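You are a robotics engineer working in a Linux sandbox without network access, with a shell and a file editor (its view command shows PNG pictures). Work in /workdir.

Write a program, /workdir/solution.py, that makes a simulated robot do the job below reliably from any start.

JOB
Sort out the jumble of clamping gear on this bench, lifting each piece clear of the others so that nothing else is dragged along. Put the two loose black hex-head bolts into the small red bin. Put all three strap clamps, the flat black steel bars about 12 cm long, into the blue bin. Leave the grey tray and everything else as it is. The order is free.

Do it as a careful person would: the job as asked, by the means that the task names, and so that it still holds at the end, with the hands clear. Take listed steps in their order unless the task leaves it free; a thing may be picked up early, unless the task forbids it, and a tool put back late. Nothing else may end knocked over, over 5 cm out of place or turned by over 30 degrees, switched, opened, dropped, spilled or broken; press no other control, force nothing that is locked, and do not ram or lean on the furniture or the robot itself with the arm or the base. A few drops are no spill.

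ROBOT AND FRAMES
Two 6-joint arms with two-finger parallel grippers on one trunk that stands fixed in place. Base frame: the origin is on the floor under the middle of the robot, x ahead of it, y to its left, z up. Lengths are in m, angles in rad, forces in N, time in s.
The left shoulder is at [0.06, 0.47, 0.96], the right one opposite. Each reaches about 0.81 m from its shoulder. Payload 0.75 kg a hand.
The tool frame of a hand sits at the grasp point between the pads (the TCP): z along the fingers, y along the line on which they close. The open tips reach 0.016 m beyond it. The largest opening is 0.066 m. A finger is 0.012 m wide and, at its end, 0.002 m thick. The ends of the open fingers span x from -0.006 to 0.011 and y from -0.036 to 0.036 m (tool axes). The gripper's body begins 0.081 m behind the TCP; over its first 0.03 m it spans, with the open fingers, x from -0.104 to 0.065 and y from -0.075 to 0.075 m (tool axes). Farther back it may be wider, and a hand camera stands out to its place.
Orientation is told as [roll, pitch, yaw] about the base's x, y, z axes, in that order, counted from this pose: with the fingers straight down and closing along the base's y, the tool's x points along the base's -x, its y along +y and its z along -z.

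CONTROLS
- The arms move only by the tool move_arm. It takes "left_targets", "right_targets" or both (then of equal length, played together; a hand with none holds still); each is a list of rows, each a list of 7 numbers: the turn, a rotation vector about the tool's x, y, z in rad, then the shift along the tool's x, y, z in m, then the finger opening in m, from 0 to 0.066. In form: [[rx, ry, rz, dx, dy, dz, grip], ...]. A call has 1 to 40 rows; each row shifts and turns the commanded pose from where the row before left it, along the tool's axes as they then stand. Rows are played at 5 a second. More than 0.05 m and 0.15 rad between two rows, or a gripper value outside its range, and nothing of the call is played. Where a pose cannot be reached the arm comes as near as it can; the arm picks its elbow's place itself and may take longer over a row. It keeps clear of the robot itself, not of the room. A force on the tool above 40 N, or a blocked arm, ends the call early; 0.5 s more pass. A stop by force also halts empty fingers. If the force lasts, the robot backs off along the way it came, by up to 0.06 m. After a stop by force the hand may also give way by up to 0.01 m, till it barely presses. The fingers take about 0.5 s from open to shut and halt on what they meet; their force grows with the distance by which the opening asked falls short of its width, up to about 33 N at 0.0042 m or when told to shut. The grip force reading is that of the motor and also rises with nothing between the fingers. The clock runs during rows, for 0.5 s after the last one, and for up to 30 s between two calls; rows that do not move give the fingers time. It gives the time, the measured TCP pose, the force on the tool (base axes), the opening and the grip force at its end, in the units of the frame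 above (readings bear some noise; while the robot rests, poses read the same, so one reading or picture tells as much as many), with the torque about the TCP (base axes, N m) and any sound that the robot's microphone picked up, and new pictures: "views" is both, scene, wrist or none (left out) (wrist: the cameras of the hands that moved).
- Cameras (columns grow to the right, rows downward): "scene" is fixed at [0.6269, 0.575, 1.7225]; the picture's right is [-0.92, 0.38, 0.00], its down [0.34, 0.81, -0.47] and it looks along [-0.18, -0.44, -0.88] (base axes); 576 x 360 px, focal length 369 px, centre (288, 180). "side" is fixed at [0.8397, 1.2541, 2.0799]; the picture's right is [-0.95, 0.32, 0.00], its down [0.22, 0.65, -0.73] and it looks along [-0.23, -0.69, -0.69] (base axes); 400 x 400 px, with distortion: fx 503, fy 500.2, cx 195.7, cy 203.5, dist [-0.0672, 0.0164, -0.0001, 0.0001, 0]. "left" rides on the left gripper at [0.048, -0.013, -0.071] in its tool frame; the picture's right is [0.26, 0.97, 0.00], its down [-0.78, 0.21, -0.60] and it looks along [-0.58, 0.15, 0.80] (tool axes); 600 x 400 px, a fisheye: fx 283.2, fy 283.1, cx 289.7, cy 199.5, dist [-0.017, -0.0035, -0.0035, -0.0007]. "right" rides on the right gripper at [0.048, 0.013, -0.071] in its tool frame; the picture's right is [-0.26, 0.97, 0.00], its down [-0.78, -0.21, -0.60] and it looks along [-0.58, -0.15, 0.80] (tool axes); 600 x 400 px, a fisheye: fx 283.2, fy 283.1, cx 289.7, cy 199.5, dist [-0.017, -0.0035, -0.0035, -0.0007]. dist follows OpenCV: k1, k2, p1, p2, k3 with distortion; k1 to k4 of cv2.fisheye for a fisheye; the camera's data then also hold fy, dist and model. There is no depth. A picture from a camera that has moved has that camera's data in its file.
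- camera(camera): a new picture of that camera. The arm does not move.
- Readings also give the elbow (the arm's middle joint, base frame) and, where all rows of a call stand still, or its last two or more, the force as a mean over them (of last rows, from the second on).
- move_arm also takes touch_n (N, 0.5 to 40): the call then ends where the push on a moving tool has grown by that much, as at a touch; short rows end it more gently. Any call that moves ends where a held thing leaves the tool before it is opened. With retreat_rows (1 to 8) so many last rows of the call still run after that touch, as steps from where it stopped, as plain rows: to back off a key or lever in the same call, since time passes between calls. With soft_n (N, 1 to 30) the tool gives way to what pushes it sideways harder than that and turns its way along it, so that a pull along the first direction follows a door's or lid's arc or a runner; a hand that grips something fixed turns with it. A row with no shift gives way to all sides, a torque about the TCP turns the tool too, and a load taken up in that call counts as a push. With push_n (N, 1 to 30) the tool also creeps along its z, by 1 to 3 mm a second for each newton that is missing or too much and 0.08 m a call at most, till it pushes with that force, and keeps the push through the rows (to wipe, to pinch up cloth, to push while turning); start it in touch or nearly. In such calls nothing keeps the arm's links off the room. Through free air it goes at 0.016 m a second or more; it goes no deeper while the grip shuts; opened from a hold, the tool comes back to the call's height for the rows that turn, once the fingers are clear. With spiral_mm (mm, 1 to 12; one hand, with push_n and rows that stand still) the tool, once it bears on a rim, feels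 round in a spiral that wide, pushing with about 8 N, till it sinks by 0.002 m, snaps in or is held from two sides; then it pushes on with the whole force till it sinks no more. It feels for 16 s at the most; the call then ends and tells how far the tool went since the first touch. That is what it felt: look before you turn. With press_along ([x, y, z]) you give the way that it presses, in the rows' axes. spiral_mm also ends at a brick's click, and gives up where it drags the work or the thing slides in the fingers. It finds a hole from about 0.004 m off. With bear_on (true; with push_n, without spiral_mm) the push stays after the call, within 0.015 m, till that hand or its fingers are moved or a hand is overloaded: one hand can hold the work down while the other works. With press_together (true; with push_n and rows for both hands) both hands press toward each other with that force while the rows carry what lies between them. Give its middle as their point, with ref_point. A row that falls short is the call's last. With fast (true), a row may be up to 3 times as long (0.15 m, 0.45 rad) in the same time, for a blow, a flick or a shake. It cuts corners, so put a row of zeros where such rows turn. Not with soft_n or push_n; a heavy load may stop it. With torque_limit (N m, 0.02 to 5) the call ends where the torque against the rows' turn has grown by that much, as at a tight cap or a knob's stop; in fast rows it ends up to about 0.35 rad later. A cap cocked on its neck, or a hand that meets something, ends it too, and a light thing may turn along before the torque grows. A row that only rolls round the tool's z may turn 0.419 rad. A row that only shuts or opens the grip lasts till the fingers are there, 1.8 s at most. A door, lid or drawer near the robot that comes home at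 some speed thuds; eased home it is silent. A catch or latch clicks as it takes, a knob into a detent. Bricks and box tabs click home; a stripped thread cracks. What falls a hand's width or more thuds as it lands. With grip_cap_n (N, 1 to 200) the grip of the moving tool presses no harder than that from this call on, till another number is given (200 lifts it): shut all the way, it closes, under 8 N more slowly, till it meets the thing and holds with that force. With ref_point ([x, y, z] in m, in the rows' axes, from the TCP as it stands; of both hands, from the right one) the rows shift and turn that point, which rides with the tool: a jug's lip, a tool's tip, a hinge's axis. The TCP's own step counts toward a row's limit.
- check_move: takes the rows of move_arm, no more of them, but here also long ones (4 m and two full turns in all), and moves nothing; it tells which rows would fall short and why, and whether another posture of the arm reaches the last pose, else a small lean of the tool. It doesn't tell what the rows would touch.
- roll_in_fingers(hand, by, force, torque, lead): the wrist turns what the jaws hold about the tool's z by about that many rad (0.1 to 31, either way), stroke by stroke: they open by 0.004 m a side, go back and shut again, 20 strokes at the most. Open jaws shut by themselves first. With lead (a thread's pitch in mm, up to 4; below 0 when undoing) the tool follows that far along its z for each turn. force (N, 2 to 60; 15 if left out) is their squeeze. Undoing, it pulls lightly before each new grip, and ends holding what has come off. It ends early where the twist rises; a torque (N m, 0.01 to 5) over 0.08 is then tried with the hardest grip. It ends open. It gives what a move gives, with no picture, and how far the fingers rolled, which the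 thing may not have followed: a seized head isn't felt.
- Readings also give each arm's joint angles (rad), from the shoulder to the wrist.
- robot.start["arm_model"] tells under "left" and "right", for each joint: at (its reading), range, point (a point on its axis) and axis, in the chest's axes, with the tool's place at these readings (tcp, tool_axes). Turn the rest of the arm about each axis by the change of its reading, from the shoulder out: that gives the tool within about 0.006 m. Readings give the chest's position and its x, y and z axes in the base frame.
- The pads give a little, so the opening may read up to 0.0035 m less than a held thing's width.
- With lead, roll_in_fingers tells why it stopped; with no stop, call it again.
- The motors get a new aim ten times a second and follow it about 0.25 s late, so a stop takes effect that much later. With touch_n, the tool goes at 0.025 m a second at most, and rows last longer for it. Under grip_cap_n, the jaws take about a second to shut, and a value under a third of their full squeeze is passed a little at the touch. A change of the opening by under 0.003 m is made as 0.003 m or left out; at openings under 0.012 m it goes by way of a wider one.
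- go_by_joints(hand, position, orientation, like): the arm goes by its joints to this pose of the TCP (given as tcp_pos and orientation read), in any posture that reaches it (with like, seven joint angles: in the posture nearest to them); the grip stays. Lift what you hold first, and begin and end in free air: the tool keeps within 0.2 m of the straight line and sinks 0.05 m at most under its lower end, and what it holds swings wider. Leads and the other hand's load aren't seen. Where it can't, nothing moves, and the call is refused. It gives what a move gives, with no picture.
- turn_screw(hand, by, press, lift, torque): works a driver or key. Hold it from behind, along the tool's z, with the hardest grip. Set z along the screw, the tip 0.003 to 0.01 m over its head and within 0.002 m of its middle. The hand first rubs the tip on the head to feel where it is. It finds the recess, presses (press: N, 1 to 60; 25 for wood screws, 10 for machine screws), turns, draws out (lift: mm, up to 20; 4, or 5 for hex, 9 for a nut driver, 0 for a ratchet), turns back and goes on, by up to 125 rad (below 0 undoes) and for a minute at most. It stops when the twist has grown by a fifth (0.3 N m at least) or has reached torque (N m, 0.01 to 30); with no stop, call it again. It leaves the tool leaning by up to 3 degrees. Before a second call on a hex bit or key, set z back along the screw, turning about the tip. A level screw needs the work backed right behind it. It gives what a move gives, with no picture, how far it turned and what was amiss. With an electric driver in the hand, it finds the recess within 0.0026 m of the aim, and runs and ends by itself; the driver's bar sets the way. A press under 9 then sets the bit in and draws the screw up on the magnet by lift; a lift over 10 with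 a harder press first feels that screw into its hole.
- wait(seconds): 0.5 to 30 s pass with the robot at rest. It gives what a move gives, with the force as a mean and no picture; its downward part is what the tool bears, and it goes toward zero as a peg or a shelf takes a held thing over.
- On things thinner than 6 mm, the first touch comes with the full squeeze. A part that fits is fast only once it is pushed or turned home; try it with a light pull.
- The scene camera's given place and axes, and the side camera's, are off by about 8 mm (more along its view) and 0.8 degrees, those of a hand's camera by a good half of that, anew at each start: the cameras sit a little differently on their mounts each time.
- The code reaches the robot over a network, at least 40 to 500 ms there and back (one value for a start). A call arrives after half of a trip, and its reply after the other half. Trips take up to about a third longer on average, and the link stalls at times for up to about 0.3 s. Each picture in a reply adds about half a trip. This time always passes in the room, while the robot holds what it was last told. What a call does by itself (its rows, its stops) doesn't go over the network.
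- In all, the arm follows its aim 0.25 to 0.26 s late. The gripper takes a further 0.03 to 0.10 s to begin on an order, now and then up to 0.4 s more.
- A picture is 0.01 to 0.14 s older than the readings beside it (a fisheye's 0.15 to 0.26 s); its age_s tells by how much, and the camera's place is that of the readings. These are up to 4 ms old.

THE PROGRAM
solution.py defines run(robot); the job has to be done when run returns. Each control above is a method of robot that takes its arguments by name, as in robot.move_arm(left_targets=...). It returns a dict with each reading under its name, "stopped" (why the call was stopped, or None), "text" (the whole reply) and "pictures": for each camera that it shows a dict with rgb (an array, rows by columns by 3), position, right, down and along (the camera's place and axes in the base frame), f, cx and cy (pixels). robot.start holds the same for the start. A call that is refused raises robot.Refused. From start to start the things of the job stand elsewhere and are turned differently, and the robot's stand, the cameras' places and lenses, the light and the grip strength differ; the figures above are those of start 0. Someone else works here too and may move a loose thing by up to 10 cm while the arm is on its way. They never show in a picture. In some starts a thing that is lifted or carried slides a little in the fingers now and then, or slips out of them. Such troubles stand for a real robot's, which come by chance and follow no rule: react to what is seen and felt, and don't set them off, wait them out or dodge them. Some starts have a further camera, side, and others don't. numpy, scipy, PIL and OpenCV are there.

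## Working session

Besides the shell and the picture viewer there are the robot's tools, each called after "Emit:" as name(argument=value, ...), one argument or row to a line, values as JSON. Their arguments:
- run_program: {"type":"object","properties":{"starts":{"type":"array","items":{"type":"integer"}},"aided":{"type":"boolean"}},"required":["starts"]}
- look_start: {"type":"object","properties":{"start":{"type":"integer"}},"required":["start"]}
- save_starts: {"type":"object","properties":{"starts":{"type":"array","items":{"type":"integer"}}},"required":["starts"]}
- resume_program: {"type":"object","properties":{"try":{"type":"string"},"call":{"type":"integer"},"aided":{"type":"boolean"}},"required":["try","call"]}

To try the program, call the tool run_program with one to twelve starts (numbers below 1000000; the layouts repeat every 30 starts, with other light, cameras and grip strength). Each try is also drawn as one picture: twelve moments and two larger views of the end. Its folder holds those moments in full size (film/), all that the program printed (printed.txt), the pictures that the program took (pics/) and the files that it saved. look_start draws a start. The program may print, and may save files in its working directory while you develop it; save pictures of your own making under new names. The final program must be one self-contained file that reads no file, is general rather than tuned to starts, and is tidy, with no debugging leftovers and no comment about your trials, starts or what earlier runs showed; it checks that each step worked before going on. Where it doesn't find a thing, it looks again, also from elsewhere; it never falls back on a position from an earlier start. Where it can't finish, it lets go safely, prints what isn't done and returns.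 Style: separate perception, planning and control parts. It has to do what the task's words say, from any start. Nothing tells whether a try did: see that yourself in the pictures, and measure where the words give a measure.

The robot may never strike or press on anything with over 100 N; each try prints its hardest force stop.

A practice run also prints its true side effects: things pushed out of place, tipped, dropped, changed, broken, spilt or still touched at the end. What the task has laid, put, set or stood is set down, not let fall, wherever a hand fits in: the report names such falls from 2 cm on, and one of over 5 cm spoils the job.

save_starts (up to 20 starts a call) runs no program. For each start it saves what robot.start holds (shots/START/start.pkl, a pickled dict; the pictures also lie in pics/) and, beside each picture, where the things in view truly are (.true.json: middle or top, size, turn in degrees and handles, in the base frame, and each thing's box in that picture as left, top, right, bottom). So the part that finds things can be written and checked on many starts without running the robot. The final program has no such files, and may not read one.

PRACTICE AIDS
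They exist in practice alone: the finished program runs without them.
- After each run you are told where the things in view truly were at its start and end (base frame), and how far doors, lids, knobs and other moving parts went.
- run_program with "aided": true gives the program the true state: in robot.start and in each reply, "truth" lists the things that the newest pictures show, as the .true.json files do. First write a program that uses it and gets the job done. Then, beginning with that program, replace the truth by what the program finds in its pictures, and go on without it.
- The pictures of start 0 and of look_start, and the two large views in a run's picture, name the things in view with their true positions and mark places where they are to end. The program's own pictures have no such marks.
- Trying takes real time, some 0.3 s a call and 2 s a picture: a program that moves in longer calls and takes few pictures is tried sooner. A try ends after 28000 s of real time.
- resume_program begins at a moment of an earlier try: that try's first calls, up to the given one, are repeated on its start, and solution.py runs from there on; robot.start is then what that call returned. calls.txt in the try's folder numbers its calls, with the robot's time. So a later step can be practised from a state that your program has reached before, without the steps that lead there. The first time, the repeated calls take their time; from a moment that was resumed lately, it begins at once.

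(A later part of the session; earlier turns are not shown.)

```bash
cd /workdir && ls . src dev runs && wc -l src/* && cat dev/exp3.py
```

```text
.:
dev
pics
runs
shots
solution.py
src
start0
v

dev:
base_explore.py
build.sh
cam.py
exp2.py
exp3.py
fingerfit.py
fingerfit0.py
mont.py
shapefit.py
sol.py
t1.py
t2.py
tools.py
truecam.py
truth.py
truthmodels.py
views0.pkl

runs:
003_start0
004_start0

src:
00_head.py
10_geometry.py
20_models.py
30_view.py
40_estimate.py
60_arm.py
    8 src/00_head.py
  113 src/10_geometry.py
  108 src/20_models.py
  180 src/30_view.py
  105 src/40_estimate.py
   51 src/60_arm.py
  565 total
def read_pose(r,side): return make_pose(r[side+'_tcp_pos'],Rotation.from_euler('xyz',r[side+'_orientation']).as_matrix()@FINGERS_DOWN)
class J:
    def __init__(s,robot,e0,grip):
        s.robot=robot; s.arm=a=ArmModel.__new__(ArmModel); a.shoulder=np.array([.06,.47,.96]); a.upper,a.fore,a.hand=.3059,.3,.1997
        s.q=a.joints(read_pose(robot.start,'left')); s.c=s.q-np.array(e0)*1e-3; s.grip=grip; s.q0=s.q.copy()
    def path(s,segs,tag=''):
        Q=[s.c]
        for d2,d3,n in segs: Q+=[Q[-1]+np.array([0,d2,d3,0,-d2-d3,0])*1e-3*k/n for k in range(1,n+1)]
        P=s.arm.tool_pose(np.array(Q)); D=inverse(P[:-1])@P[1:]
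        r=s.robot.move_arm(left_targets=[[*map(float,turn_vector(d[:3,:3])),*map(float,d[:3,3]),s.grip] for d in D],fast=bool(np.linalg.norm(D[:,:3,3],axis=1).max()>.05))
        q=s.arm.joints(read_pose(r,'left')); I=lambda v:(v*1e3).round().astype(int)[[1,2,4]]
        print('@',tag,[tuple(map(int,x)) for x in segs],'moved',I(q-s.q),'e',I(q-Q[-1]),'q',I(q),'z',r['left_tcp_pos'][2],'F',np.round(r['left_contact_force']),(r['stopped'] or '')[:18])
        s.q=q; s.c=q if r['stopped'] else Q[-1]
    def to(s,a,b,n=6):
        s.path([((s.q0[1]-s.c[1])*1e3+a,(s.q0[2]-s.c[2])*1e3+b,n)],'   home')
def run(robot):
    j=J(robot,[3,-9,2,-1,6,-1],0.0)
    for i in range(3): j.path([(0,-30,1)])
    j.path([(0,-200,4)])
    for segs in ([(-70,0,1)],[(-100,0,1)],[(-100,0,2)],[(-130,0,2)],[(-160,0,2)],[(-160,0,4)],[(-200,300,10)],[(-200,300,5)],[(-200,300,3)],[(-200,150,5)],[(-70,0,1),(-30,60,1),(-40,-60,1),(-40,0,1)]):
        j.path(segs); j.to(0,-290)
    j.to(0,0,8)
```

```bash
cd /workdir && cat src/00_head.py src/10_geometry.py src/20_models.py
```

```text
"""Sorts strap clamps and bolts from a tray into their bins."""
import itertools
from functools import cached_property

import cv2
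import numpy as np
from scipy.spatial import ConvexHull
from scipy.spatial.transform import Rotation
# --------------------------------------------------------------------------------------
# Geometry
# --------------------------------------------------------------------------------------

UP = np.array([0.0, 0.0, 1.0])
FINGERS_DOWN = np.diag([-1.0, 1.0, -1.0])


def unit(v):
    return v / (np.linalg.norm(v, axis=-1, keepdims=True) + 1e-12)


def turn(vector):
    return Rotation.from_rotvec(vector).as_matrix()


def turn_vector(matrix):
    return Rotation.from_matrix(matrix).as_rotvec()


def make_pose(position=(0.0, 0.0, 0.0), axes=np.eye(3)):
    """A 4 x 4 pose, or a stack of them."""
    position = np.asarray(position, float)
    pose = np.zeros(np.broadcast_shapes(position.shape[:-1], np.shape(axes)[:-2]) + (4, 4))
    pose[..., :3, :3], pose[..., :3, 3], pose[..., 3, 3] = axes, position, 1.0
    return pose


def inverse(pose):
    return np.linalg.inv(pose)


def carry(pose, points):
    """Points of a frame, told in the frame in which its pose (or stack of poses) is given."""
    return points @ np.swapaxes(pose[..., :3, :3], -1, -2) + pose[..., None, :3, 3]


def nudged(pose, twist):
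    """The pose shifted by twist[:3] and turned about its own origin by twist[3:]."""
    twist = np.asarray(twist, float)
    return make_pose(pose[..., :3, 3] + twist[..., :3], turn(twist[..., 3:]) @ pose[..., :3, :3])


def shifted(pose, shift):
    return make_pose(pose[..., :3, 3] + shift, pose[..., :3, :3])


def twist_between(a, b):
    return np.r_[b[:3, 3] - a[:3, 3], turn_vector(b[:3, :3] @ a[:3, :3].T)]


def gap_between(a, b):
    """Distance and angle from one pose to another."""
    twist = twist_between(a, b)
    return np.linalg.norm(twist[:3]), np.linalg.norm(twist[3:])


def box(xs, ys, zs):
    return np.array(list(itertools.product(xs, ys, zs)), float)


class Solid:
    """A convex body."""

    def __init__(self, corners):
        self.corners = np.asarray(corners, float)
        self.hull = ConvexHull(self.corners)
        planes = np.unique(self.hull.equations.round(6), axis=0)
        self.normals, self.offsets = planes[:, :3], planes[:, 3]

    def distance(self, points):
        """How far points lie outside at least; below zero inside."""
        return (points @ self.normals.T + self.offsets).max(-1)

    def hides(self, eye, points, grown=0.0):
        """Whether the body lies between the eye and each of the points."""
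        height = self.normals @ eye + self.offsets - grown
        slope = (points - eye) @ self.normals.T
        cross = -height / np.where(np.abs(slope) < 1e-9, 1e-9, slope)
        enter = np.where(slope <= -1e-9, cross, 0.0).max(-1)
        leave = np.where(slope > -1e-9, cross, 1.0).min(-1)
        return np.maximum(enter, 0.0) < np.minimum(leave, 1.0)

    def edges(self):
        """Each edge's two ends and the normals of its two faces."""
        hull = self.hull
        for i, others in enumerate(hull.neighbors):
            for k, j in enumerate(others):
                n, m = hull.equations[i, :3], hull.equations[j, :3]
                if j > i and n @ m < 0.9999:
                    a, b = self.corners[np.delete(hull.simplices[i], k)]
                    yield a, b, n, m


class Shape:
    """Convex solids, with points along the edges by which the shape is seen.

    An edge with the same normal for both faces is a line drawn on that face.
    tint names the measure of colour that is higher on the shape than around it, if any is.
    """

    def __init__(self, solids, spacing, tint=None, edges=None):
        self.solids, self.tint = [Solid(s) for s in solids], tint
        if edges is None:
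            edges = [edge for solid in self.solids for edge in solid.edges()]
        rows = []
        for a, b, n, m in edges:
            a, b = np.asarray(a, float), np.asarray(b, float)
            count = max(1, round(np.linalg.norm(b - a) / spacing))
            rows += [[a + (b - a) * (i + 0.5) / count, unit(b - a), n, m] for i in range(count)]
        self.points, self.tangents, *self.faces = np.array(rows, float).transpose(1, 0, 2)
        likeness = (self.faces[0] * self.faces[1]).sum(1)
        self.sharp = (likeness < 0.4) | (likeness > 0.9999)
# --------------------------------------------------------------------------------------
# Shapes of the things and of the hand
# --------------------------------------------------------------------------------------

BENCH_TOP = 0.776
BENCH_HALF = (0.28, 0.45)
WALL = 0.0034  # from a bin's outline to its inner face
LIP = 0.0038  # how far its rim stands out
FLOOR = 0.0035
FULL_OPENING = 0.066


def prism(profile, ys):
    """The corners of a profile in the x-z plane, drawn out along y."""
    return [(x, y, z) for x, z in profile for y in ys]


def ring(radius, count, phase=0.0):
    angles = phase + np.arange(count) * 2 * np.pi / count
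    return radius * np.c_[np.cos(angles), np.sin(angles)]


def rectangle(half_x, half_y):
    """Each side's two ends and its outward normal, at height zero."""
    corners = np.array([(1, -1, 0), (1, 1, 0), (-1, 1, 0), (-1, -1, 0)]) * [half_x, half_y, 0]
    return [(a, b, unit(a + b)) for a, b in zip(corners, np.roll(corners, -1, 0))]


def bench_shape():
    """The slotted top, with its origin in the middle of its surface."""
    half_x, half_y = BENCH_HALF
    edges = [(a, b, UP, UP) for a, b, _ in rectangle(half_x, half_y)]
    for slot, side in itertools.product((-0.14, 0.0, 0.14), (-1, 1)):
        x = slot + side * 0.0057
        edges.append(((x, -half_y, 0), (x, half_y, 0), UP, (side * 0.05, 0, -1)))
    return Shape([], 0.02, "dark", edges)


def bin_shape(length, width, height, tint):
    """An open box, with its origin under the middle of its floor."""
    x, y, top = length / 2, width / 2, height * UP
    solids, edges = [box((-x + WALL, x - WALL), (-y + WALL, y - WALL), (-0.002, 0.001))], []
    for (a, b, out), (c, d, _), (e, f, _) in zip(
            *(rectangle(x - inset, y - inset) for inset in (-LIP, WALL, 0.001))):
        solids.append([c, d, e, f] + [corner + top for corner in (a, b, c, d)])
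        back = unit(a - b)
        edges += [(a + top, b + top, UP, out), (c + top, d + top, UP, UP), (e, f, out, -UP),
                  (e, e + top, out, back), (c + FLOOR * UP, d + FLOOR * UP, -out, -out)]
    shape = Shape(solids, length / 22, tint, edges)
    shape.half, shape.height = np.array([x, y]), height
    return shape


def beam_shape():
    """A tapping arm's white beam, along x, with its origin at the foot of its column."""
    stations = [(-0.05, 0.015, 0.36), (-0.035, 0.036, 0.36), (0.0, 0.047, 0.365),
                (0.06, 0.046, 0.399), (0.42, 0.044, 0.399), (0.56, 0.039, 0.374),
                (0.588, 0.027, 0.374), (0.598, 0.01, 0.374)]
    corners = [(x, side * y, z) for x, y, top in stations for side in (-1, 1) for z in (0.241, top)]
    edges = list(Solid(corners).edges())
    face = np.array([0.0, -1.0, 0.0])
    screen = prism([(0.063, 0.285), (0.266, 0.285), (0.266, 0.39), (0.063, 0.39)], [-0.048])
    edges += [(a, b, face, face) for a, b in zip(screen, np.roll(screen, -1, 0))]
    return Shape([corners], 0.025, "light", edges)


def clamp_shape():
    """A strap clamp standing on its straight edge, nose along x, about its centre of mass."""
    profile = np.array([(-0.062, 0.0), (0.062, 0.0), (0.062, 0.0222), (0.0335, 0.0338),
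                        (-0.0195, 0.0396), (-0.062, 0.034)]) - (-0.0025, 0.0175)
    return Shape([prism(profile, (-0.01, 0.01))], 0.005, "dark")


def bolt_shape():
    """A hex-head bolt pointing along x, about its centre of mass."""
    head = [(x, y, z) for x in (-0.023, -0.013) for y, z in ring(0.0134, 6)]
    shank = [(x, y, z) for x in (-0.0135, 0.037) for y, z in ring(0.0075, 10)]
    return Shape([head, shank], 0.004, "dark")


def finger_shape(opening):
    """Both fingers in the tool's frame, as the hand's camera sees them."""
    solids, edges = [], []
    for side in (-1, 1):
        def at(*points):
            return (np.array(points) * 1e-3 + (0, opening / 2, 0)) * (1, side, 1)

        tip_top, tip_low, tip_back = (8.3, 0.1, 15.7), (-1.2, -0.3, 14.8), (7.8, 1.6, 17.1)
        knee, knee_back, heel = (18.4, 6.1, -38.6), (19, 24.8, -38), (-24.5, 6.2, -49.9)
        window = (2, 1.7, -2.2)
        face = (0, -side, -0.1)
        edges += [(*at(tip_top, tip_low), face, (0, 0, 1)),
                  (*at(tip_low, heel), face, (-1, 0, 0.3)),
                  (*at(tip_back, knee_back), (1, 0, 0), (0, side, 0.4)),
                  (*at(tip_top, knee), face, face),
                  (*at(window, (10.6, 6.1, -45.5)), face, face),
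                  (*at(window, (-17.2, 6.9, -56.3)), face, face)]
        shoulder = [(19, -39), (27, -47), (28, -55), (24, -62), (-28, -62), (-26, -50)]
        solids += [at(tip_top, tip_low, tip_back, knee, knee_back, heel, (-24, 28, -50)),
                   at(*prism(shoulder, (6, 31))),
                   at(*box((-28, 23), (7, 40), (-62, -90)))]
    return Shape(solids, 0.003, "dark", edges)


BENCH, BEAM, CLAMP, BOLT = bench_shape(), beam_shape(), clamp_shape(), bolt_shape()
TRAY = bin_shape(0.252, 0.182, 0.035, None)
RED_BIN = bin_shape(0.132, 0.102, 0.060, "red")
BLUE_BIN = bin_shape(0.212, 0.157, 0.072, "blue")
```

```bash
cd /workdir && cat src/30_view.py src/40_estimate.py src/60_arm.py
```

```text
# --------------------------------------------------------------------------------------
# Perception: pictures and edges
# --------------------------------------------------------------------------------------

TINTS = {"dark": [-1, 0, 0], "light": [1, 0, 0], "blue": [0, 1.4, 0], "red": [0, 0, 1.4]}
DIRECTIONS = 12
FISHEYE_RADIUS = 298


def sample(image, pixels):
    """The image's values at an array of (column, row) places."""
    flat = np.clip(pixels.reshape(-1, 2), -1e4, 1e4).astype(np.float32)
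    padded = np.concatenate([flat, np.zeros((1024 - len(flat) % 1024, 2), np.float32)])
    values = cv2.remap(image, padded.reshape(-1, 1024, 2), None, cv2.INTER_LINEAR,
                       borderMode=cv2.BORDER_REPLICATE)
    values = values.reshape(len(padded), *image.shape[2:])[:len(flat)]
    return values.reshape(pixels.shape[:-1] + image.shape[2:])


class View:
    """One picture and its lens. Points are given in the camera's frame."""

    def __init__(self, picture):
        self.rgb = np.asarray(picture["rgb"], np.uint8)
        axes = np.array([picture["right"], picture["down"], picture["along"]], float).T
        self.given_pose = make_pose(picture["position"], Rotation.from_matrix(axes).as_matrix())
        self.pose = self.given_pose
        self.focal = np.array([picture["f"], picture.get("fy", picture["f"])])
        self.centre = np.array([picture["cx"], picture["cy"]])
        self.fisheye = picture.get("model") == "fisheye"
        self.dist = np.asarray(picture.get("dist", np.zeros(5)), float)
        rows, columns = self.rgb.shape[:2]
        self.grid = np.dstack(np.meshgrid(np.arange(columns), np.arange(rows)))
        self.lens_area = np.zeros((rows, columns), bool)
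        self.lens_area[3:-3, 3:-3] = True
        if self.fisheye:
            self.lens_area &= np.linalg.norm(self.grid - self.centre, axis=2) < FISHEYE_RADIUS
        self.clear = self.lens_area

    def pixels(self, points):
        k = self.dist
        if self.fisheye:
            off_axis = np.hypot(points[..., :1], points[..., 1:2]) + 1e-12
            angle = np.minimum(np.arctan2(off_axis, points[..., 2:]), 1.4)
            s = angle ** 2
            bent = angle * (1 + s * (k[0] + s * (k[1] + s * (k[2] + s * k[3]))))
            return points[..., :2] * (bent / off_axis) * self.focal + self.centre
        plane = points[..., :2] / np.maximum(points[..., 2:], 1e-3)
        s = np.minimum((plane ** 2).sum(-1, keepdims=True), 1.0)
        return plane * (1 + s * (k[0] + s * (k[1] + s * k[4]))) * self.focal + self.centre

    def cells(self, pixels):
        rows, columns = self.clear.shape
        return (np.clip(pixels[..., 1] + 0.5, 0, rows - 1).astype(int),
                np.clip(pixels[..., 0] + 0.5, 0, columns - 1).astype(int))

    def shows(self, pixels):
        return self.clear[self.cells(pixels)]

    def cover(self, solids, pose, margin=0):
        """The pixels that solids cover, their pose being given in the camera's frame."""
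        mask = np.zeros(self.clear.shape, np.uint8)
        steps = np.linspace(0, 1, 8, endpoint=False)[:, None]
        for solid in solids:
            faces = carry(pose, solid.corners)[solid.hull.simplices][:, :, None]
            rims = self.pixels(faces + (np.roll(faces, -1, 1) - faces) * steps)
            for rim in np.clip(rims, -3000, 3000).round().astype(np.int32):
                cv2.fillPoly(mask, [rim.reshape(-1, 2)], 1)
        disc = cv2.getStructuringElement(cv2.MORPH_ELLIPSE, (2 * margin + 1,) * 2)
        return cv2.dilate(mask, disc) > 0

    @cached_property
    def layers(self):
        """Brightness, blueness and redness as logarithms, so that contrast ignores exposure."""
        r, g, b = cv2.split(cv2.GaussianBlur(self.rgb.astype(np.float32), (0, 0), 0.7) + 12)
        colour = np.dstack([np.log(2 * b / (r + g)), np.log(2 * r / (g + b))]) * 0.7
        return np.dstack([np.log((r + g + b) / 3), cv2.GaussianBlur(colour, (0, 0), 0.7)])

    @cached_property
    def edge_distances(self):
        """For each direction, how many pixels it is to an edge whose normal lies that way."""
        smooth = cv2.GaussianBlur(self.layers, (0, 0), 0.9 if self.fisheye else 0.4)
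        dx, dy = (cv2.Sobel(smooth, cv2.CV_32F, i, 1 - i) / 8 for i in (1, 0))
        strongest = (dx ** 2 + dy ** 2).argmax(2)[..., None]
        dx, dy = (np.take_along_axis(d, strongest, 2)[..., 0] for d in (dx, dy))
        edges = cv2.Canny((dx * 1e4).astype(np.int16), (dy * 1e4).astype(np.int16),
                          130, 300, L2gradient=True) > 0
        way = np.arctan2(dy, dx) / np.pi * DIRECTIONS
        maps = []
        for k in range(DIRECTIONS):
            off = np.abs((way - k + DIRECTIONS / 2) % DIRECTIONS - DIRECTIONS / 2)
            blank = ~(edges & (off < 1.1) & self.clear)
            maps.append(cv2.distanceTransform(blank.astype(np.uint8), cv2.DIST_L2, 3))
        return np.minimum(maps, 100.0)

    def edge_gaps(self, points, tangents):
        """Pixels from each model edge point to a like edge, and whether the point is in view."""
        pixels = self.pixels(points)
        along = self.pixels(points + 1e-3 * tangents) - pixels
        way = np.round(np.arctan2(along[..., 0], -along[..., 1]) / np.pi * DIRECTIONS)
        cells = self.cells(pixels)
        return self.edge_distances[(way.astype(int) % DIRECTIONS, *cells)], self.clear[cells]


class Outline:
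    """The edge points of a shape that a view shows, given what stands in the way."""

    def __init__(self, view, shape, pose, others=()):
        self.view, self.tint = view, shape.tint
        eye = view.pose[:3, 3]
        sight = unit(shape.points - carry(inverse(pose), eye[None]))
        slants = [(face * sight).sum(1) for face in shape.faces]
        first, second = slants[0] < 0, slants[1] < 0
        border = first != second
        kept = border | (shape.sharp & (np.maximum(*slants) < -0.12))
        points = carry(pose, shape.points)
        kept &= view.shows(view.pixels(carry(inverse(view.pose), points)))
        for (other, at), grown in [((shape, pose), -7e-4)] + [(o, 1e-3) for o in others]:
            index = np.flatnonzero(kept)
            local = carry(inverse(at), np.vstack([eye, points[index]]))
            for solid in other.solids:
                kept[index[solid.hides(local[0], local[1:], grown)]] = False
        self.points, self.border = points[kept], border[kept]
        self.tangents = shape.tangents[kept] @ pose[:3, :3].T
        outward = (shape.faces[0] + shape.faces[1])[kept] @ pose[:3, :3].T
        across = unit(np.cross(self.tangents, self.points - eye))
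        self.across = across * np.where((across * outward).sum(1, keepdims=True) < 0, -1, 1)

    def match(self, reach):
        """Pairs each point with an edge of the picture some `reach` pixels from it at most."""
        view = self.view
        to_camera = inverse(view.pose)
        here, ahead, beside = (view.pixels(carry(to_camera, self.points + 1e-4 * step))
                               for step in (0.0, self.tangents, self.across))
        along = unit(ahead - here)
        normal = along[:, ::-1] * [1, -1]
        scale = ((beside - here) * normal).sum(1) / 1e-4
        normal *= np.sign(scale)[:, None]
        self.pixels, self.normal, self.scale = here, normal, np.abs(scale) + 1e-9

        steps = np.arange(-int(2.5 * reach) - 3, int(2.5 * reach) + 4)
        places = (here[:, None, None] + normal[:, None, None] * steps[:, None, None]
                  + along[:, None, None] * np.array([-1.5, 0, 1.5])[:, None])
        profile = sample(view.layers, places).mean(2)
        fall = (profile[:, :-2] - profile[:, 2:]) / 2
        strength = np.linalg.norm(fall, axis=2)
        left, mid, right = strength[:, :-2], strength[:, 1:-1], strength[:, 2:]
        peak = (mid >= left) & (mid > right) & (mid > 0.014)
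        quality = peak * mid / (mid + 0.04)
        if self.tint:
            expected = fall[:, 1:-1] @ TINTS[self.tint] > 0.25 * mid
            quality *= np.where(expected | ~self.border[:, None], 1.0, 0.3)
        offsets = steps[2:-2] + peak * 0.5 * (right - left) / np.maximum(2 * mid - left - right, 1e-9)
        best = np.arange(len(here)), (quality * np.exp(-0.5 * (offsets / reach) ** 2)).argmax(1)
        self.offsets, self.quality = offsets[best], quality[best]
        self.weights = (self.quality / (1 + (self.offsets / reach) ** 2) ** 2
                        / ((0.8 * reach / self.scale) ** 2 + 0.001 ** 2))
        return self

    def equations(self, origin):
        """How each point crosses its edge as the shape is nudged about origin."""
        return np.hstack([self.across, np.cross(self.points - origin, self.across)])

    def hits(self):
        """For each point, from 0 to 1, how well the picture bears it out."""
        near = np.exp(-0.5 * (self.offsets / (0.9 + 4e-4 * self.scale)) ** 2)
        return near * np.minimum(self.quality / 0.45, 1.0)


def fit_pose(view, shape, pose, spread, others=(), reaches=(5, 3, 2, 1.5, 1.5)):
    """Pulls one shape onto the picture's edges; spread is its doubt in the six ways to move."""
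    start = pose
    stiffness = np.diag(np.asarray(spread, float) ** -2)
    for reach in reaches:
        outline = Outline(view, shape, pose, others).match(reach)
        rows = outline.equations(pose[:3, 3])
        weighted = rows.T * outline.weights
        pull = weighted @ (outline.offsets / outline.scale) - stiffness @ twist_between(start, pose)
        pose = nudged(pose, np.linalg.solve(weighted @ rows + stiffness, pull))
    return pose, Outline(view, shape, pose, others).match(reaches[-1])
# --------------------------------------------------------------------------------------
# Perception: one joint estimate of where cameras and things are
# --------------------------------------------------------------------------------------

def spread_of(shift, angle):
    return np.array([shift] * 3 + [angle] * 3)


def level_spread(shift, angle):
    """The doubt of a thing that rests on a level face."""
    return np.array([shift, shift, 1e-4, 1e-3, 1e-3, angle])


class Thing:
    def __init__(self, name, shape=None, pose=None):
        self.name, self.shape, self.pose = name, shape, pose


class Estimate:
    """A Kalman filter over the poses of things and cameras, fed with edges."""

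    def __init__(self):
        self.slots, self.covariance = {}, np.zeros((0, 0))

    def place(self, thing, pose, spread):
        """Sets a thing's pose anew and forgets what was known of it."""
        if thing not in self.slots:
            self.slots[thing] = slice(len(self.covariance), len(self.covariance) + 6)
            self.covariance = np.pad(self.covariance, (0, 6))
        self.covariance[self.slots[thing]] = self.covariance[:, self.slots[thing]] = 0
        thing.pose = pose
        self.loosen(thing, spread)

    def loosen(self, thing, spread):
        self.covariance[self.slots[thing], self.slots[thing]] += np.diag(np.square(spread))

    def doubt(self, thing):
        return self.covariance[self.slots[thing], self.slots[thing]]

    def aim(self, view, carrier, mount, outlines):
        """Searches the doubt of the camera's carrier for the pose that explains most edges."""
        points = np.vstack([o.points for o in outlines])
        tangents = np.vstack([o.tangents for o in outlines])
        if len(points) < 30:
            return carrier.pose
        random = np.random.default_rng(0)
        chosen = random.permutation(len(points))[:160]
        root = np.linalg.cholesky(self.doubt(carrier))
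        draws = np.vstack([np.zeros(6), 1.2 * random.normal(size=(2500, 6))])
        for tolerance, scatter in ((5.0, 0.45), (3.5, 0.22), (2.5, 0.1), (2.0, 0.0)):
            poses = nudged(carrier.pose, draws @ root.T)
            to_camera = inverse(poses @ mount)
            gaps, shown = view.edge_gaps(carry(to_camera, points[chosen]),
                                         tangents[chosen] @ to_camera[:, :3, :3].swapaxes(1, 2))
            scores = np.where(shown, np.exp(-0.5 * (gaps / tolerance) ** 2), 0.3).mean(1)
            order = np.argsort(0.002 * (draws ** 2).sum(1) - scores)[:25]
            parents = draws[order]
            draws = np.vstack([parents, parents.repeat(30, 0) + scatter * random.normal(size=(750, 6))])
        return poses[order[0]]

    def absorb(self, view, carrier, mount, first_guess, things, blockers):
        """Fits the camera and the things together to one picture."""
        before = {thing: thing.pose for thing in self.slots if thing.pose is not None}
        size = len(self.covariance)
        change = np.zeros(size)
        change[self.slots[carrier]] = twist_between(carrier.pose, first_guess)
        carrier.pose = first_guess
        for reach in (4, 3, 2, 1.5, 1.5) if view.fisheye else (2.5, 1.5, 1.2, 1.2):
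            view.pose = carrier.pose @ mount
            firmness, pull = np.zeros((size, size)), np.zeros(size)
            for thing in things:
                outline = outline_of(view, thing, blockers).match(reach)
                rows = np.zeros((len(outline.points), size))
                rows[:, self.slots[thing]] = outline.equations(thing.pose[:3, 3])
                rows[:, self.slots[carrier]] = -outline.equations(carrier.pose[:3, 3])
                weighted = rows.T * outline.weights / 3
                firmness += weighted @ rows
                pull += weighted @ (outline.offsets / outline.scale)
            covariance = np.linalg.solve(np.eye(size) + self.covariance @ firmness, self.covariance)
            change = covariance @ (pull + firmness @ change)
            for thing, pose in before.items():
                thing.pose = nudged(pose, change[self.slots[thing]])
        self.covariance = (covariance + covariance.T) / 2
        view.pose = carrier.pose @ mount


def outline_of(view, thing, blockers):
    others = [(b.shape, b.pose) for b in blockers if b is not thing]
    return Outline(view, thing.shape, thing.pose, others)


def find_mount(view, nominal, opening):
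    """Where a hand's camera truly sits on the tool, from where it shows the fingers."""
    fingers = finger_shape(opening)
    view.pose = nominal
    outline = Outline(view, fingers, np.eye(4))
    steps = np.linspace(-0.016, 0.016, 19)
    shifts, to_camera = box(steps, steps, steps), inverse(nominal)
    gaps, shown = view.edge_gaps(carry(to_camera, outline.points[::3] + shifts[:, None]),
                                 outline.tangents[::3] @ to_camera[:3, :3].T)
    scores = (np.exp(-0.5 * (gaps / 3.5) ** 2) * shown).mean(1) - 200 * (shifts ** 2).sum(1)
    fits = [fit_pose(view, fingers, make_pose(shifts[i]), spread_of(0.004, 0.006))
            for i in np.argsort(-scores)[:5]]
    pose, outline = max(fits, key=lambda fit: fit[1].hits().sum())
    return inverse(pose) @ nominal, outline.hits().mean()
# --------------------------------------------------------------------------------------
# Planning: what an arm reaches
# --------------------------------------------------------------------------------------

class ArmModel:
    """Joints in order: swivel, upper arm, elbow, forearm roll, wrist bend, tool roll."""

    def __init__(self, start, side):
        model = start["arm_model"][side]
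        points = np.array(model["point"])
        shoulder, elbow, wrist = points[[1, 3, 5]]
        self.shoulder = shoulder + start["chest position"]
        self.upper, self.fore, self.hand = (
            np.linalg.norm(v) for v in (elbow - shoulder, wrist - elbow, model["tcp"] - wrist))
        ahead = np.cross(model["axis"][1], UP)
        crank = np.arctan2((elbow - shoulder) @ ahead, (elbow - shoulder) @ UP) - model["at"][1]
        self.limits = np.delete(np.array(model["range"]), 2, axis=0)
        self.limits[1] += crank
        self.limits[2] = 0.1, self.limits[2, 1] - crank
        self.limits[4, 0] = 0.2  # a straight wrist would make both rolls swing

    def joints(self, poses):
        """The joint angles for tool poses, with the elbow up. Out of reach, it is straight."""
        wrist = poses[..., :3, 3] - self.hand * poses[..., :3, 2] - self.shoulder
        swivel = np.arctan2(wrist[..., 1], wrist[..., 0])
        cosine = ((wrist ** 2).sum(-1) - self.upper ** 2 - self.fore ** 2) / (2 * self.upper * self.fore)
        elbow = np.arccos(np.clip(cosine, -1, 1))
        upper = (np.arctan2(np.hypot(wrist[..., 0], wrist[..., 1]), wrist[..., 2])
                 - np.arctan2(self.fore * np.sin(elbow), self.upper + self.fore * np.cos(elbow)))
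        r = np.swapaxes(self.forearm_axes(swivel, upper + elbow), -1, -2) @ poses[..., :3, :3]
        return np.stack([swivel, upper, elbow, np.arctan2(r[..., 1, 2], r[..., 0, 2]),
                         np.arccos(np.clip(r[..., 2, 2], -1, 1)),
                         np.arctan2(r[..., 2, 1], -r[..., 2, 0])], -1)

    @staticmethod
    def forearm_axes(swivel, slope):
        return turn(np.multiply.outer(swivel, UP)) @ turn(np.multiply.outer(slope, (0, 1.0, 0)))

    def elbow_and_wrist(self, joints):
        swivel, upper, elbow = joints[..., 0], joints[..., 1], joints[..., 2]
        middle = self.shoulder + self.upper * self.forearm_axes(swivel, upper)[..., 2]
        return middle, middle + self.fore * self.forearm_axes(swivel, upper + elbow)[..., 2]

    def tool_pose(self, joints):
        axes = (self.forearm_axes(joints[..., 0], joints[..., 1] + joints[..., 2])
                @ Rotation.from_euler("ZYZ", joints[..., 3:]).as_matrix())
        return make_pose(self.elbow_and_wrist(joints)[1] + self.hand * axes[..., 2], axes)

    def leeway(self, joints):
        """The angle that is left to the nearest end of a joint's range."""
        return np.minimum(joints - self.limits[:, 0], self.limits[:, 1] - joints).min(-1)
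```

Emit:
resume_program(
  try="004_start0",
  call=28,
)

```text
start 0: the program ran to its end; ended at 75 s after 27 calls; force stops 6, the hardest at 40 N; side effects: strap is still touched; strap does not stay where it was left; picture: runs/005_start0/film.png
truly, at the start (base frame, m): long hex bolt middle [0.425, -0.085, 0.791], turned -120.0 degrees; reject bin middle [0.435, -0.23, 0.806], turned -171.0 degrees; long hex bolt middle [0.488, -0.08, 0.791], turned -70.0 degrees; strap clamp middle [0.474, 0.097, 0.799], turned 180.0 degrees; parts bin middle [0.64, 0.284, 0.812], turned -160.0 degrees; strap clamp middle [0.425, 0.024, 0.799], turned -90.0 degrees; strap clamp middle [0.488, 0.024, 0.799], turned -90.0 degrees; report tray middle [0.455, -0.01, 0.793], turned -90.0 degrees; first bench front tapping arm elbow middle [0.559, -0.105, 1.24], turned to -0.0 degrees (shut -64.0, open 236.0); first bench front tapping arm gas spring rod middle [0.504, -0.016, 1.283], turned to -0.0 degrees (shut -80.0, open 80.0); first bench front tapping arm lower bar middle [0.343, 0.0, 1.335], turned to -0.0 degrees (shut 9.0, open -56.0); empty tap holder middle [0.445, 0.39, 0.813], turned 180.0 degrees; empty tap holder middle [0.04, 0.149, 1.273], turned -180.0 degrees; first bench front tapping arm gas spring middle [0.413, 0.029, 1.385], slid to -0.0 (shut -0.12, open 0.12); first bench front tapping arm housing middle [0.707, 0.145, 1.095], turned to 0.0 degrees (shut -110.0, open 110.0); first bench front tapping arm chuck middle [0.04, 0.149, 1.31], turned to -0.0 degrees (shut 0.0, open 360.0)
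truly, at the end (base frame, m): long hex bolt middle [0.425, -0.085, 0.791], turned -120.0 degrees; reject bin middle [0.435, -0.23, 0.806], turned -171.0 degrees; long hex bolt middle [0.488, -0.08, 0.791], turned -70.0 degrees; strap clamp middle [0.473, 0.1, 0.799], turned 177.0 degrees; parts bin middle [0.64, 0.284, 0.812], turned -160.0 degrees; strap clamp middle [0.349, 0.098, 0.821], turned -101.0 degrees; strap clamp middle [0.488, 0.024, 0.799], turned -90.0 degrees; report tray middle [0.455, -0.01, 0.793], turned -90.0 degrees; first bench left drawer middle [0.5, 0.216, 0.602], slid to 0.0 (shut 0.0, open 0.38); empty tap holder middle [0.445, 0.39, 0.813], turned 180.0 degrees; shop rag middle [0.667, -0.001, 0.787], its own corners [[0.715, 0.032, 0.777], [0.635, -0.011, 0.777], [0.57, -0.04, 0.777], [0.742, -0.05, 0.777]], 49% lying open; setting block middle [0.675, -0.34, 0.802], turned -132.0 degrees; first bench right drawer middle [0.5, -0.216, 0.602], slid to 0.0 (shut 0.0, open 0.38); shop rag middle [0.667, -0.209, 0.789], its own corners [[0.706, -0.14, 0.787], [0.62, -0.192, 0.777], [0.695, -0.28, 0.777], [0.611, -0.197, 0.777]], 40% lying open; first bench left door latch middle [0.359, 0.052, 0.401], turned to 0.0 degrees (shut 0.0, open 90.0); first bench front tapping arm elbow middle [0.559, -0.105, 1.24], turned to -0.0 degrees (shut -64.0, open 236.0)
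truly, parts that move: first bench front tapping arm elbow turns from -64 (shut) to 236 (open) degrees: -0 at the start, -0 to -0 on the way, -0 at the end; first bench front tapping arm gas spring rod turns from -80 (shut) to 80 (open) degrees: -0 at the start, -0 to -0 on the way, -0 at the end; first bench front tapping arm lower bar turns from 9 (shut) to -56 (open) degrees: -0 at the start, -0 to -0 on the way, -0 at the end; first bench front tapping arm gas spring slides from -120 (shut) to 120 (open) mm: -0 at the start, -0 to -0 on the way, -0 at the end; first bench front tapping arm housing turns from -110 (shut) to 110 (open) degrees: 0 at the start, 0 to 0 on the way, 0 at the end; first bench front tapping arm chuck turns from 0 (shut) to 360 (open) degrees: -0 at the start, -0 to -0 on the way, -0 at the end; first bench right drawer slides from 0 (shut) to 380 (open) mm: 0 at the start, 0 to 0 on the way, 0 at the end; first bench left drawer slides from 0 (shut) to 380 (open) mm: 0 at the start, 0 to 0 on the way, 0 at the end
d [-1  2 57] e [54 -1 -1] q [ 991  697 1364] z 0.9031 F [ 5. -5. -0.] stopped in row 1 (
@    home [(7, 3, 6)] moved [  5   2 -10] e [-3 -2  1] q [ 995  699 1355] z 0.9001 F [ 3. -4.  2.] 
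@  [(-100, 0, 1)] moved [-1  9 75] e [ 96   7 -24] q [ 994  708 1430] z 0.8971 F [-11.  12.  -4.] stopped in row 1 (
@    home [(3, -7, 6)] moved [ 2 -1 -2] e [-2  6 -5] q [ 996  707 1428] z 0.8965 F [-9.  9. -4.] 
@  [(-100, 0, 2)] moved [ 0  5 74] e [ 98  11 -31] q [ 996  711 1502] z 0.8953 F [ 5. -5. -1.] stopped in row 2 (
@    home [(2, -10, 6)] moved [ 2 -3  5] e [ 0  7 -4] q [ 998  708 1506] z 0.8952 F [-18.  18.  -8.] 
@  [(-130, 0, 2)] moved [-4 12 61] e [126  19 -73] q [ 994  720 1567] z 0.895 F [ 6. -5. -1.] stopped in row 2 (
@    home [(4, -19, 6)] moved [ 2 -3  4] e [ -2  17 -12] q [ 996  717 1571] z 0.8949 F [-14.  16.  -7.] 
@  [(-160, 0, 2)] moved [ -1 -16 134] e [157   0 -38] q [ 995  701 1705] z 0.9047 F [ 6. -7. -1.] stopped in row 2 (
@    home [(3, 0, 6)] moved [ 0  2 -6] e [-4  3 -3] q [ 995  703 1698] z 0.904 F [ 3. -3.  0.] 
@  [(-160, 0, 4)] moved [-108   -1  161] e [48  1 -2] q [ 886  702 1860] z 0.9663 F [ 15. -17.  -7.] 
@    home [(160, 0, 6)] moved [ 107    2 -151] e [-5  3  7] q [ 993  704 1709] z 0.9051 F [-8.  8. -3.] 
@  [(-200, 300, 10)] moved [-149  294 -109] e [46 -4 -2] q [ 844  997 1599] z 0.9006 F [ 20. -19.  -8.] 
@    home [(199, -300, 6)] moved [ 151 -286   98] e [-3 11 -5] q [ 995  712 1697] z 0.9017 F [-20.  20.  -8.] 
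@  [(-200, 300, 5)] moved [-144  273  -87] e [ 53 -16   8] q [ 851  985 1610] z 0.901 F [ 20. -19.  -9.] 
@    home [(199, -300, 6)] moved [ 144 -273   86] e [-3 12 -6] q [ 995  712 1696] z 0.9015 F [-19.  20.  -9.] 
@  [(-200, 300, 3)] moved [-13 142 -51] e [ 183 -146   42] q [ 982  854 1644] z 0.8712 F [-15.  15.  -7.] stopped in row 3 (
@    home [(16, -153, 6)] moved [  14 -161  142] e [-3 -7  5] q [ 996  693 1786] z 0.9104 F [-20.  20.  -9.] 
@  [(-200, 150, 5)] moved [-152  140   46] e [ 45 -17   2] q [ 843  833 1833] z 0.9536 F [ 20. -20.  -6.] 
@    home [(199, -150, 6)] moved [ 155 -145  -33] e [  0 -13  19] q [ 999  688 1800] z 0.9113 F [-19.  19.  -6.] 
@  [(-70, 0, 1), (-30, 60, 1), (-40, -60, 1), (-40, 0, 1)] moved [-139   17  154] e [42  4 -7] q [ 860  705 1954] z 0.9837 F [  2.  -2. -14.] 
@    home [(180, 0, 6)] moved [ 130   -9 -165] e [-9 -5  9] q [ 990  696 1790] z 0.9131 F [-6.  8. -4.] 
@    home [(0, 289, 8)] moved [   2  287 -293] e [-7 -8  6] q [ 991  983 1497] z 0.8285 F [ 4. -4. -2.]
```

```bash
cd /workdir && grep @ runs/005_start0/printed.txt | head -8; cat runs/005_start0/calls.txt | tail -30
```

```text
@  [(0, -30, 1)] moved [  1 -20  23] e [-8 12 -1] q [ 999  971 1035] z 0.8191 F [  4.  -5. -19.] 
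@  [(0, -30, 1)] moved [ -2 -37  36] e [-11   6   5] q [ 996  934 1071] z 0.8309 F [  2.  -2. -16.] 
@  [(0, -30, 1)] moved [ -2 -33  38] e [-13   3  13] q [ 994  901 1109] z 0.8415 F [  1.  -2. -16.] 
@  [(0, -200, 4)] moved [  -2 -206  199] e [-15  -3  12] q [ 992  695 1308] z 0.9042 F [ -1.  -1. -15.] 
@  [(-70, 0, 1)] moved [-1  2 57] e [54 -1 -1] q [ 991  697 1364] z 0.9031 F [ 5. -5. -0.] stopped in row 1 (
@    home [(7, 3, 6)] moved [  5   2 -10] e [-3 -2  1] q [ 995  699 1355] z 0.9001 F [ 3. -4.  2.] 
@  [(-100, 0, 1)] moved [-1  9 75] e [ 96   7 -24] q [ 994  708 1430] z 0.8971 F [-11.  12.  -4.] stopped in row 1 (
@    home [(3, -7, 6)] moved [ 2 -1 -2] e [-2  6 -5] q [ 996  707 1428] z 0.8965 F [-9.  9. -4.] 
26 32.0 s move_arm
27 32.0 s camera
28 34.0 s move_arm
29 34.8 s move_arm
30 35.6 s move_arm
31 36.4 s move_arm
32 37.8 s move_arm
33 38.9 s move_arm
34 40.7 s move_arm
35 41.7 s move_arm
36 43.5 s move_arm
37 44.8 s move_arm
38 46.6 s move_arm
39 47.7 s move_arm
40 49.5 s move_arm
41 50.7 s move_arm
42 52.5 s move_arm
43 54.1 s move_arm
44 55.9 s move_arm
45 58.5 s move_arm
46 60.2 s move_arm
47 61.8 s move_arm
48 63.6 s move_arm
49 64.8 s move_arm
50 66.6 s move_arm
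51 68.2 s move_arm
52 70.0 s move_arm
53 71.3 s move_arm
54 73.1 s move_arm
55 75.3 s move_arm
```

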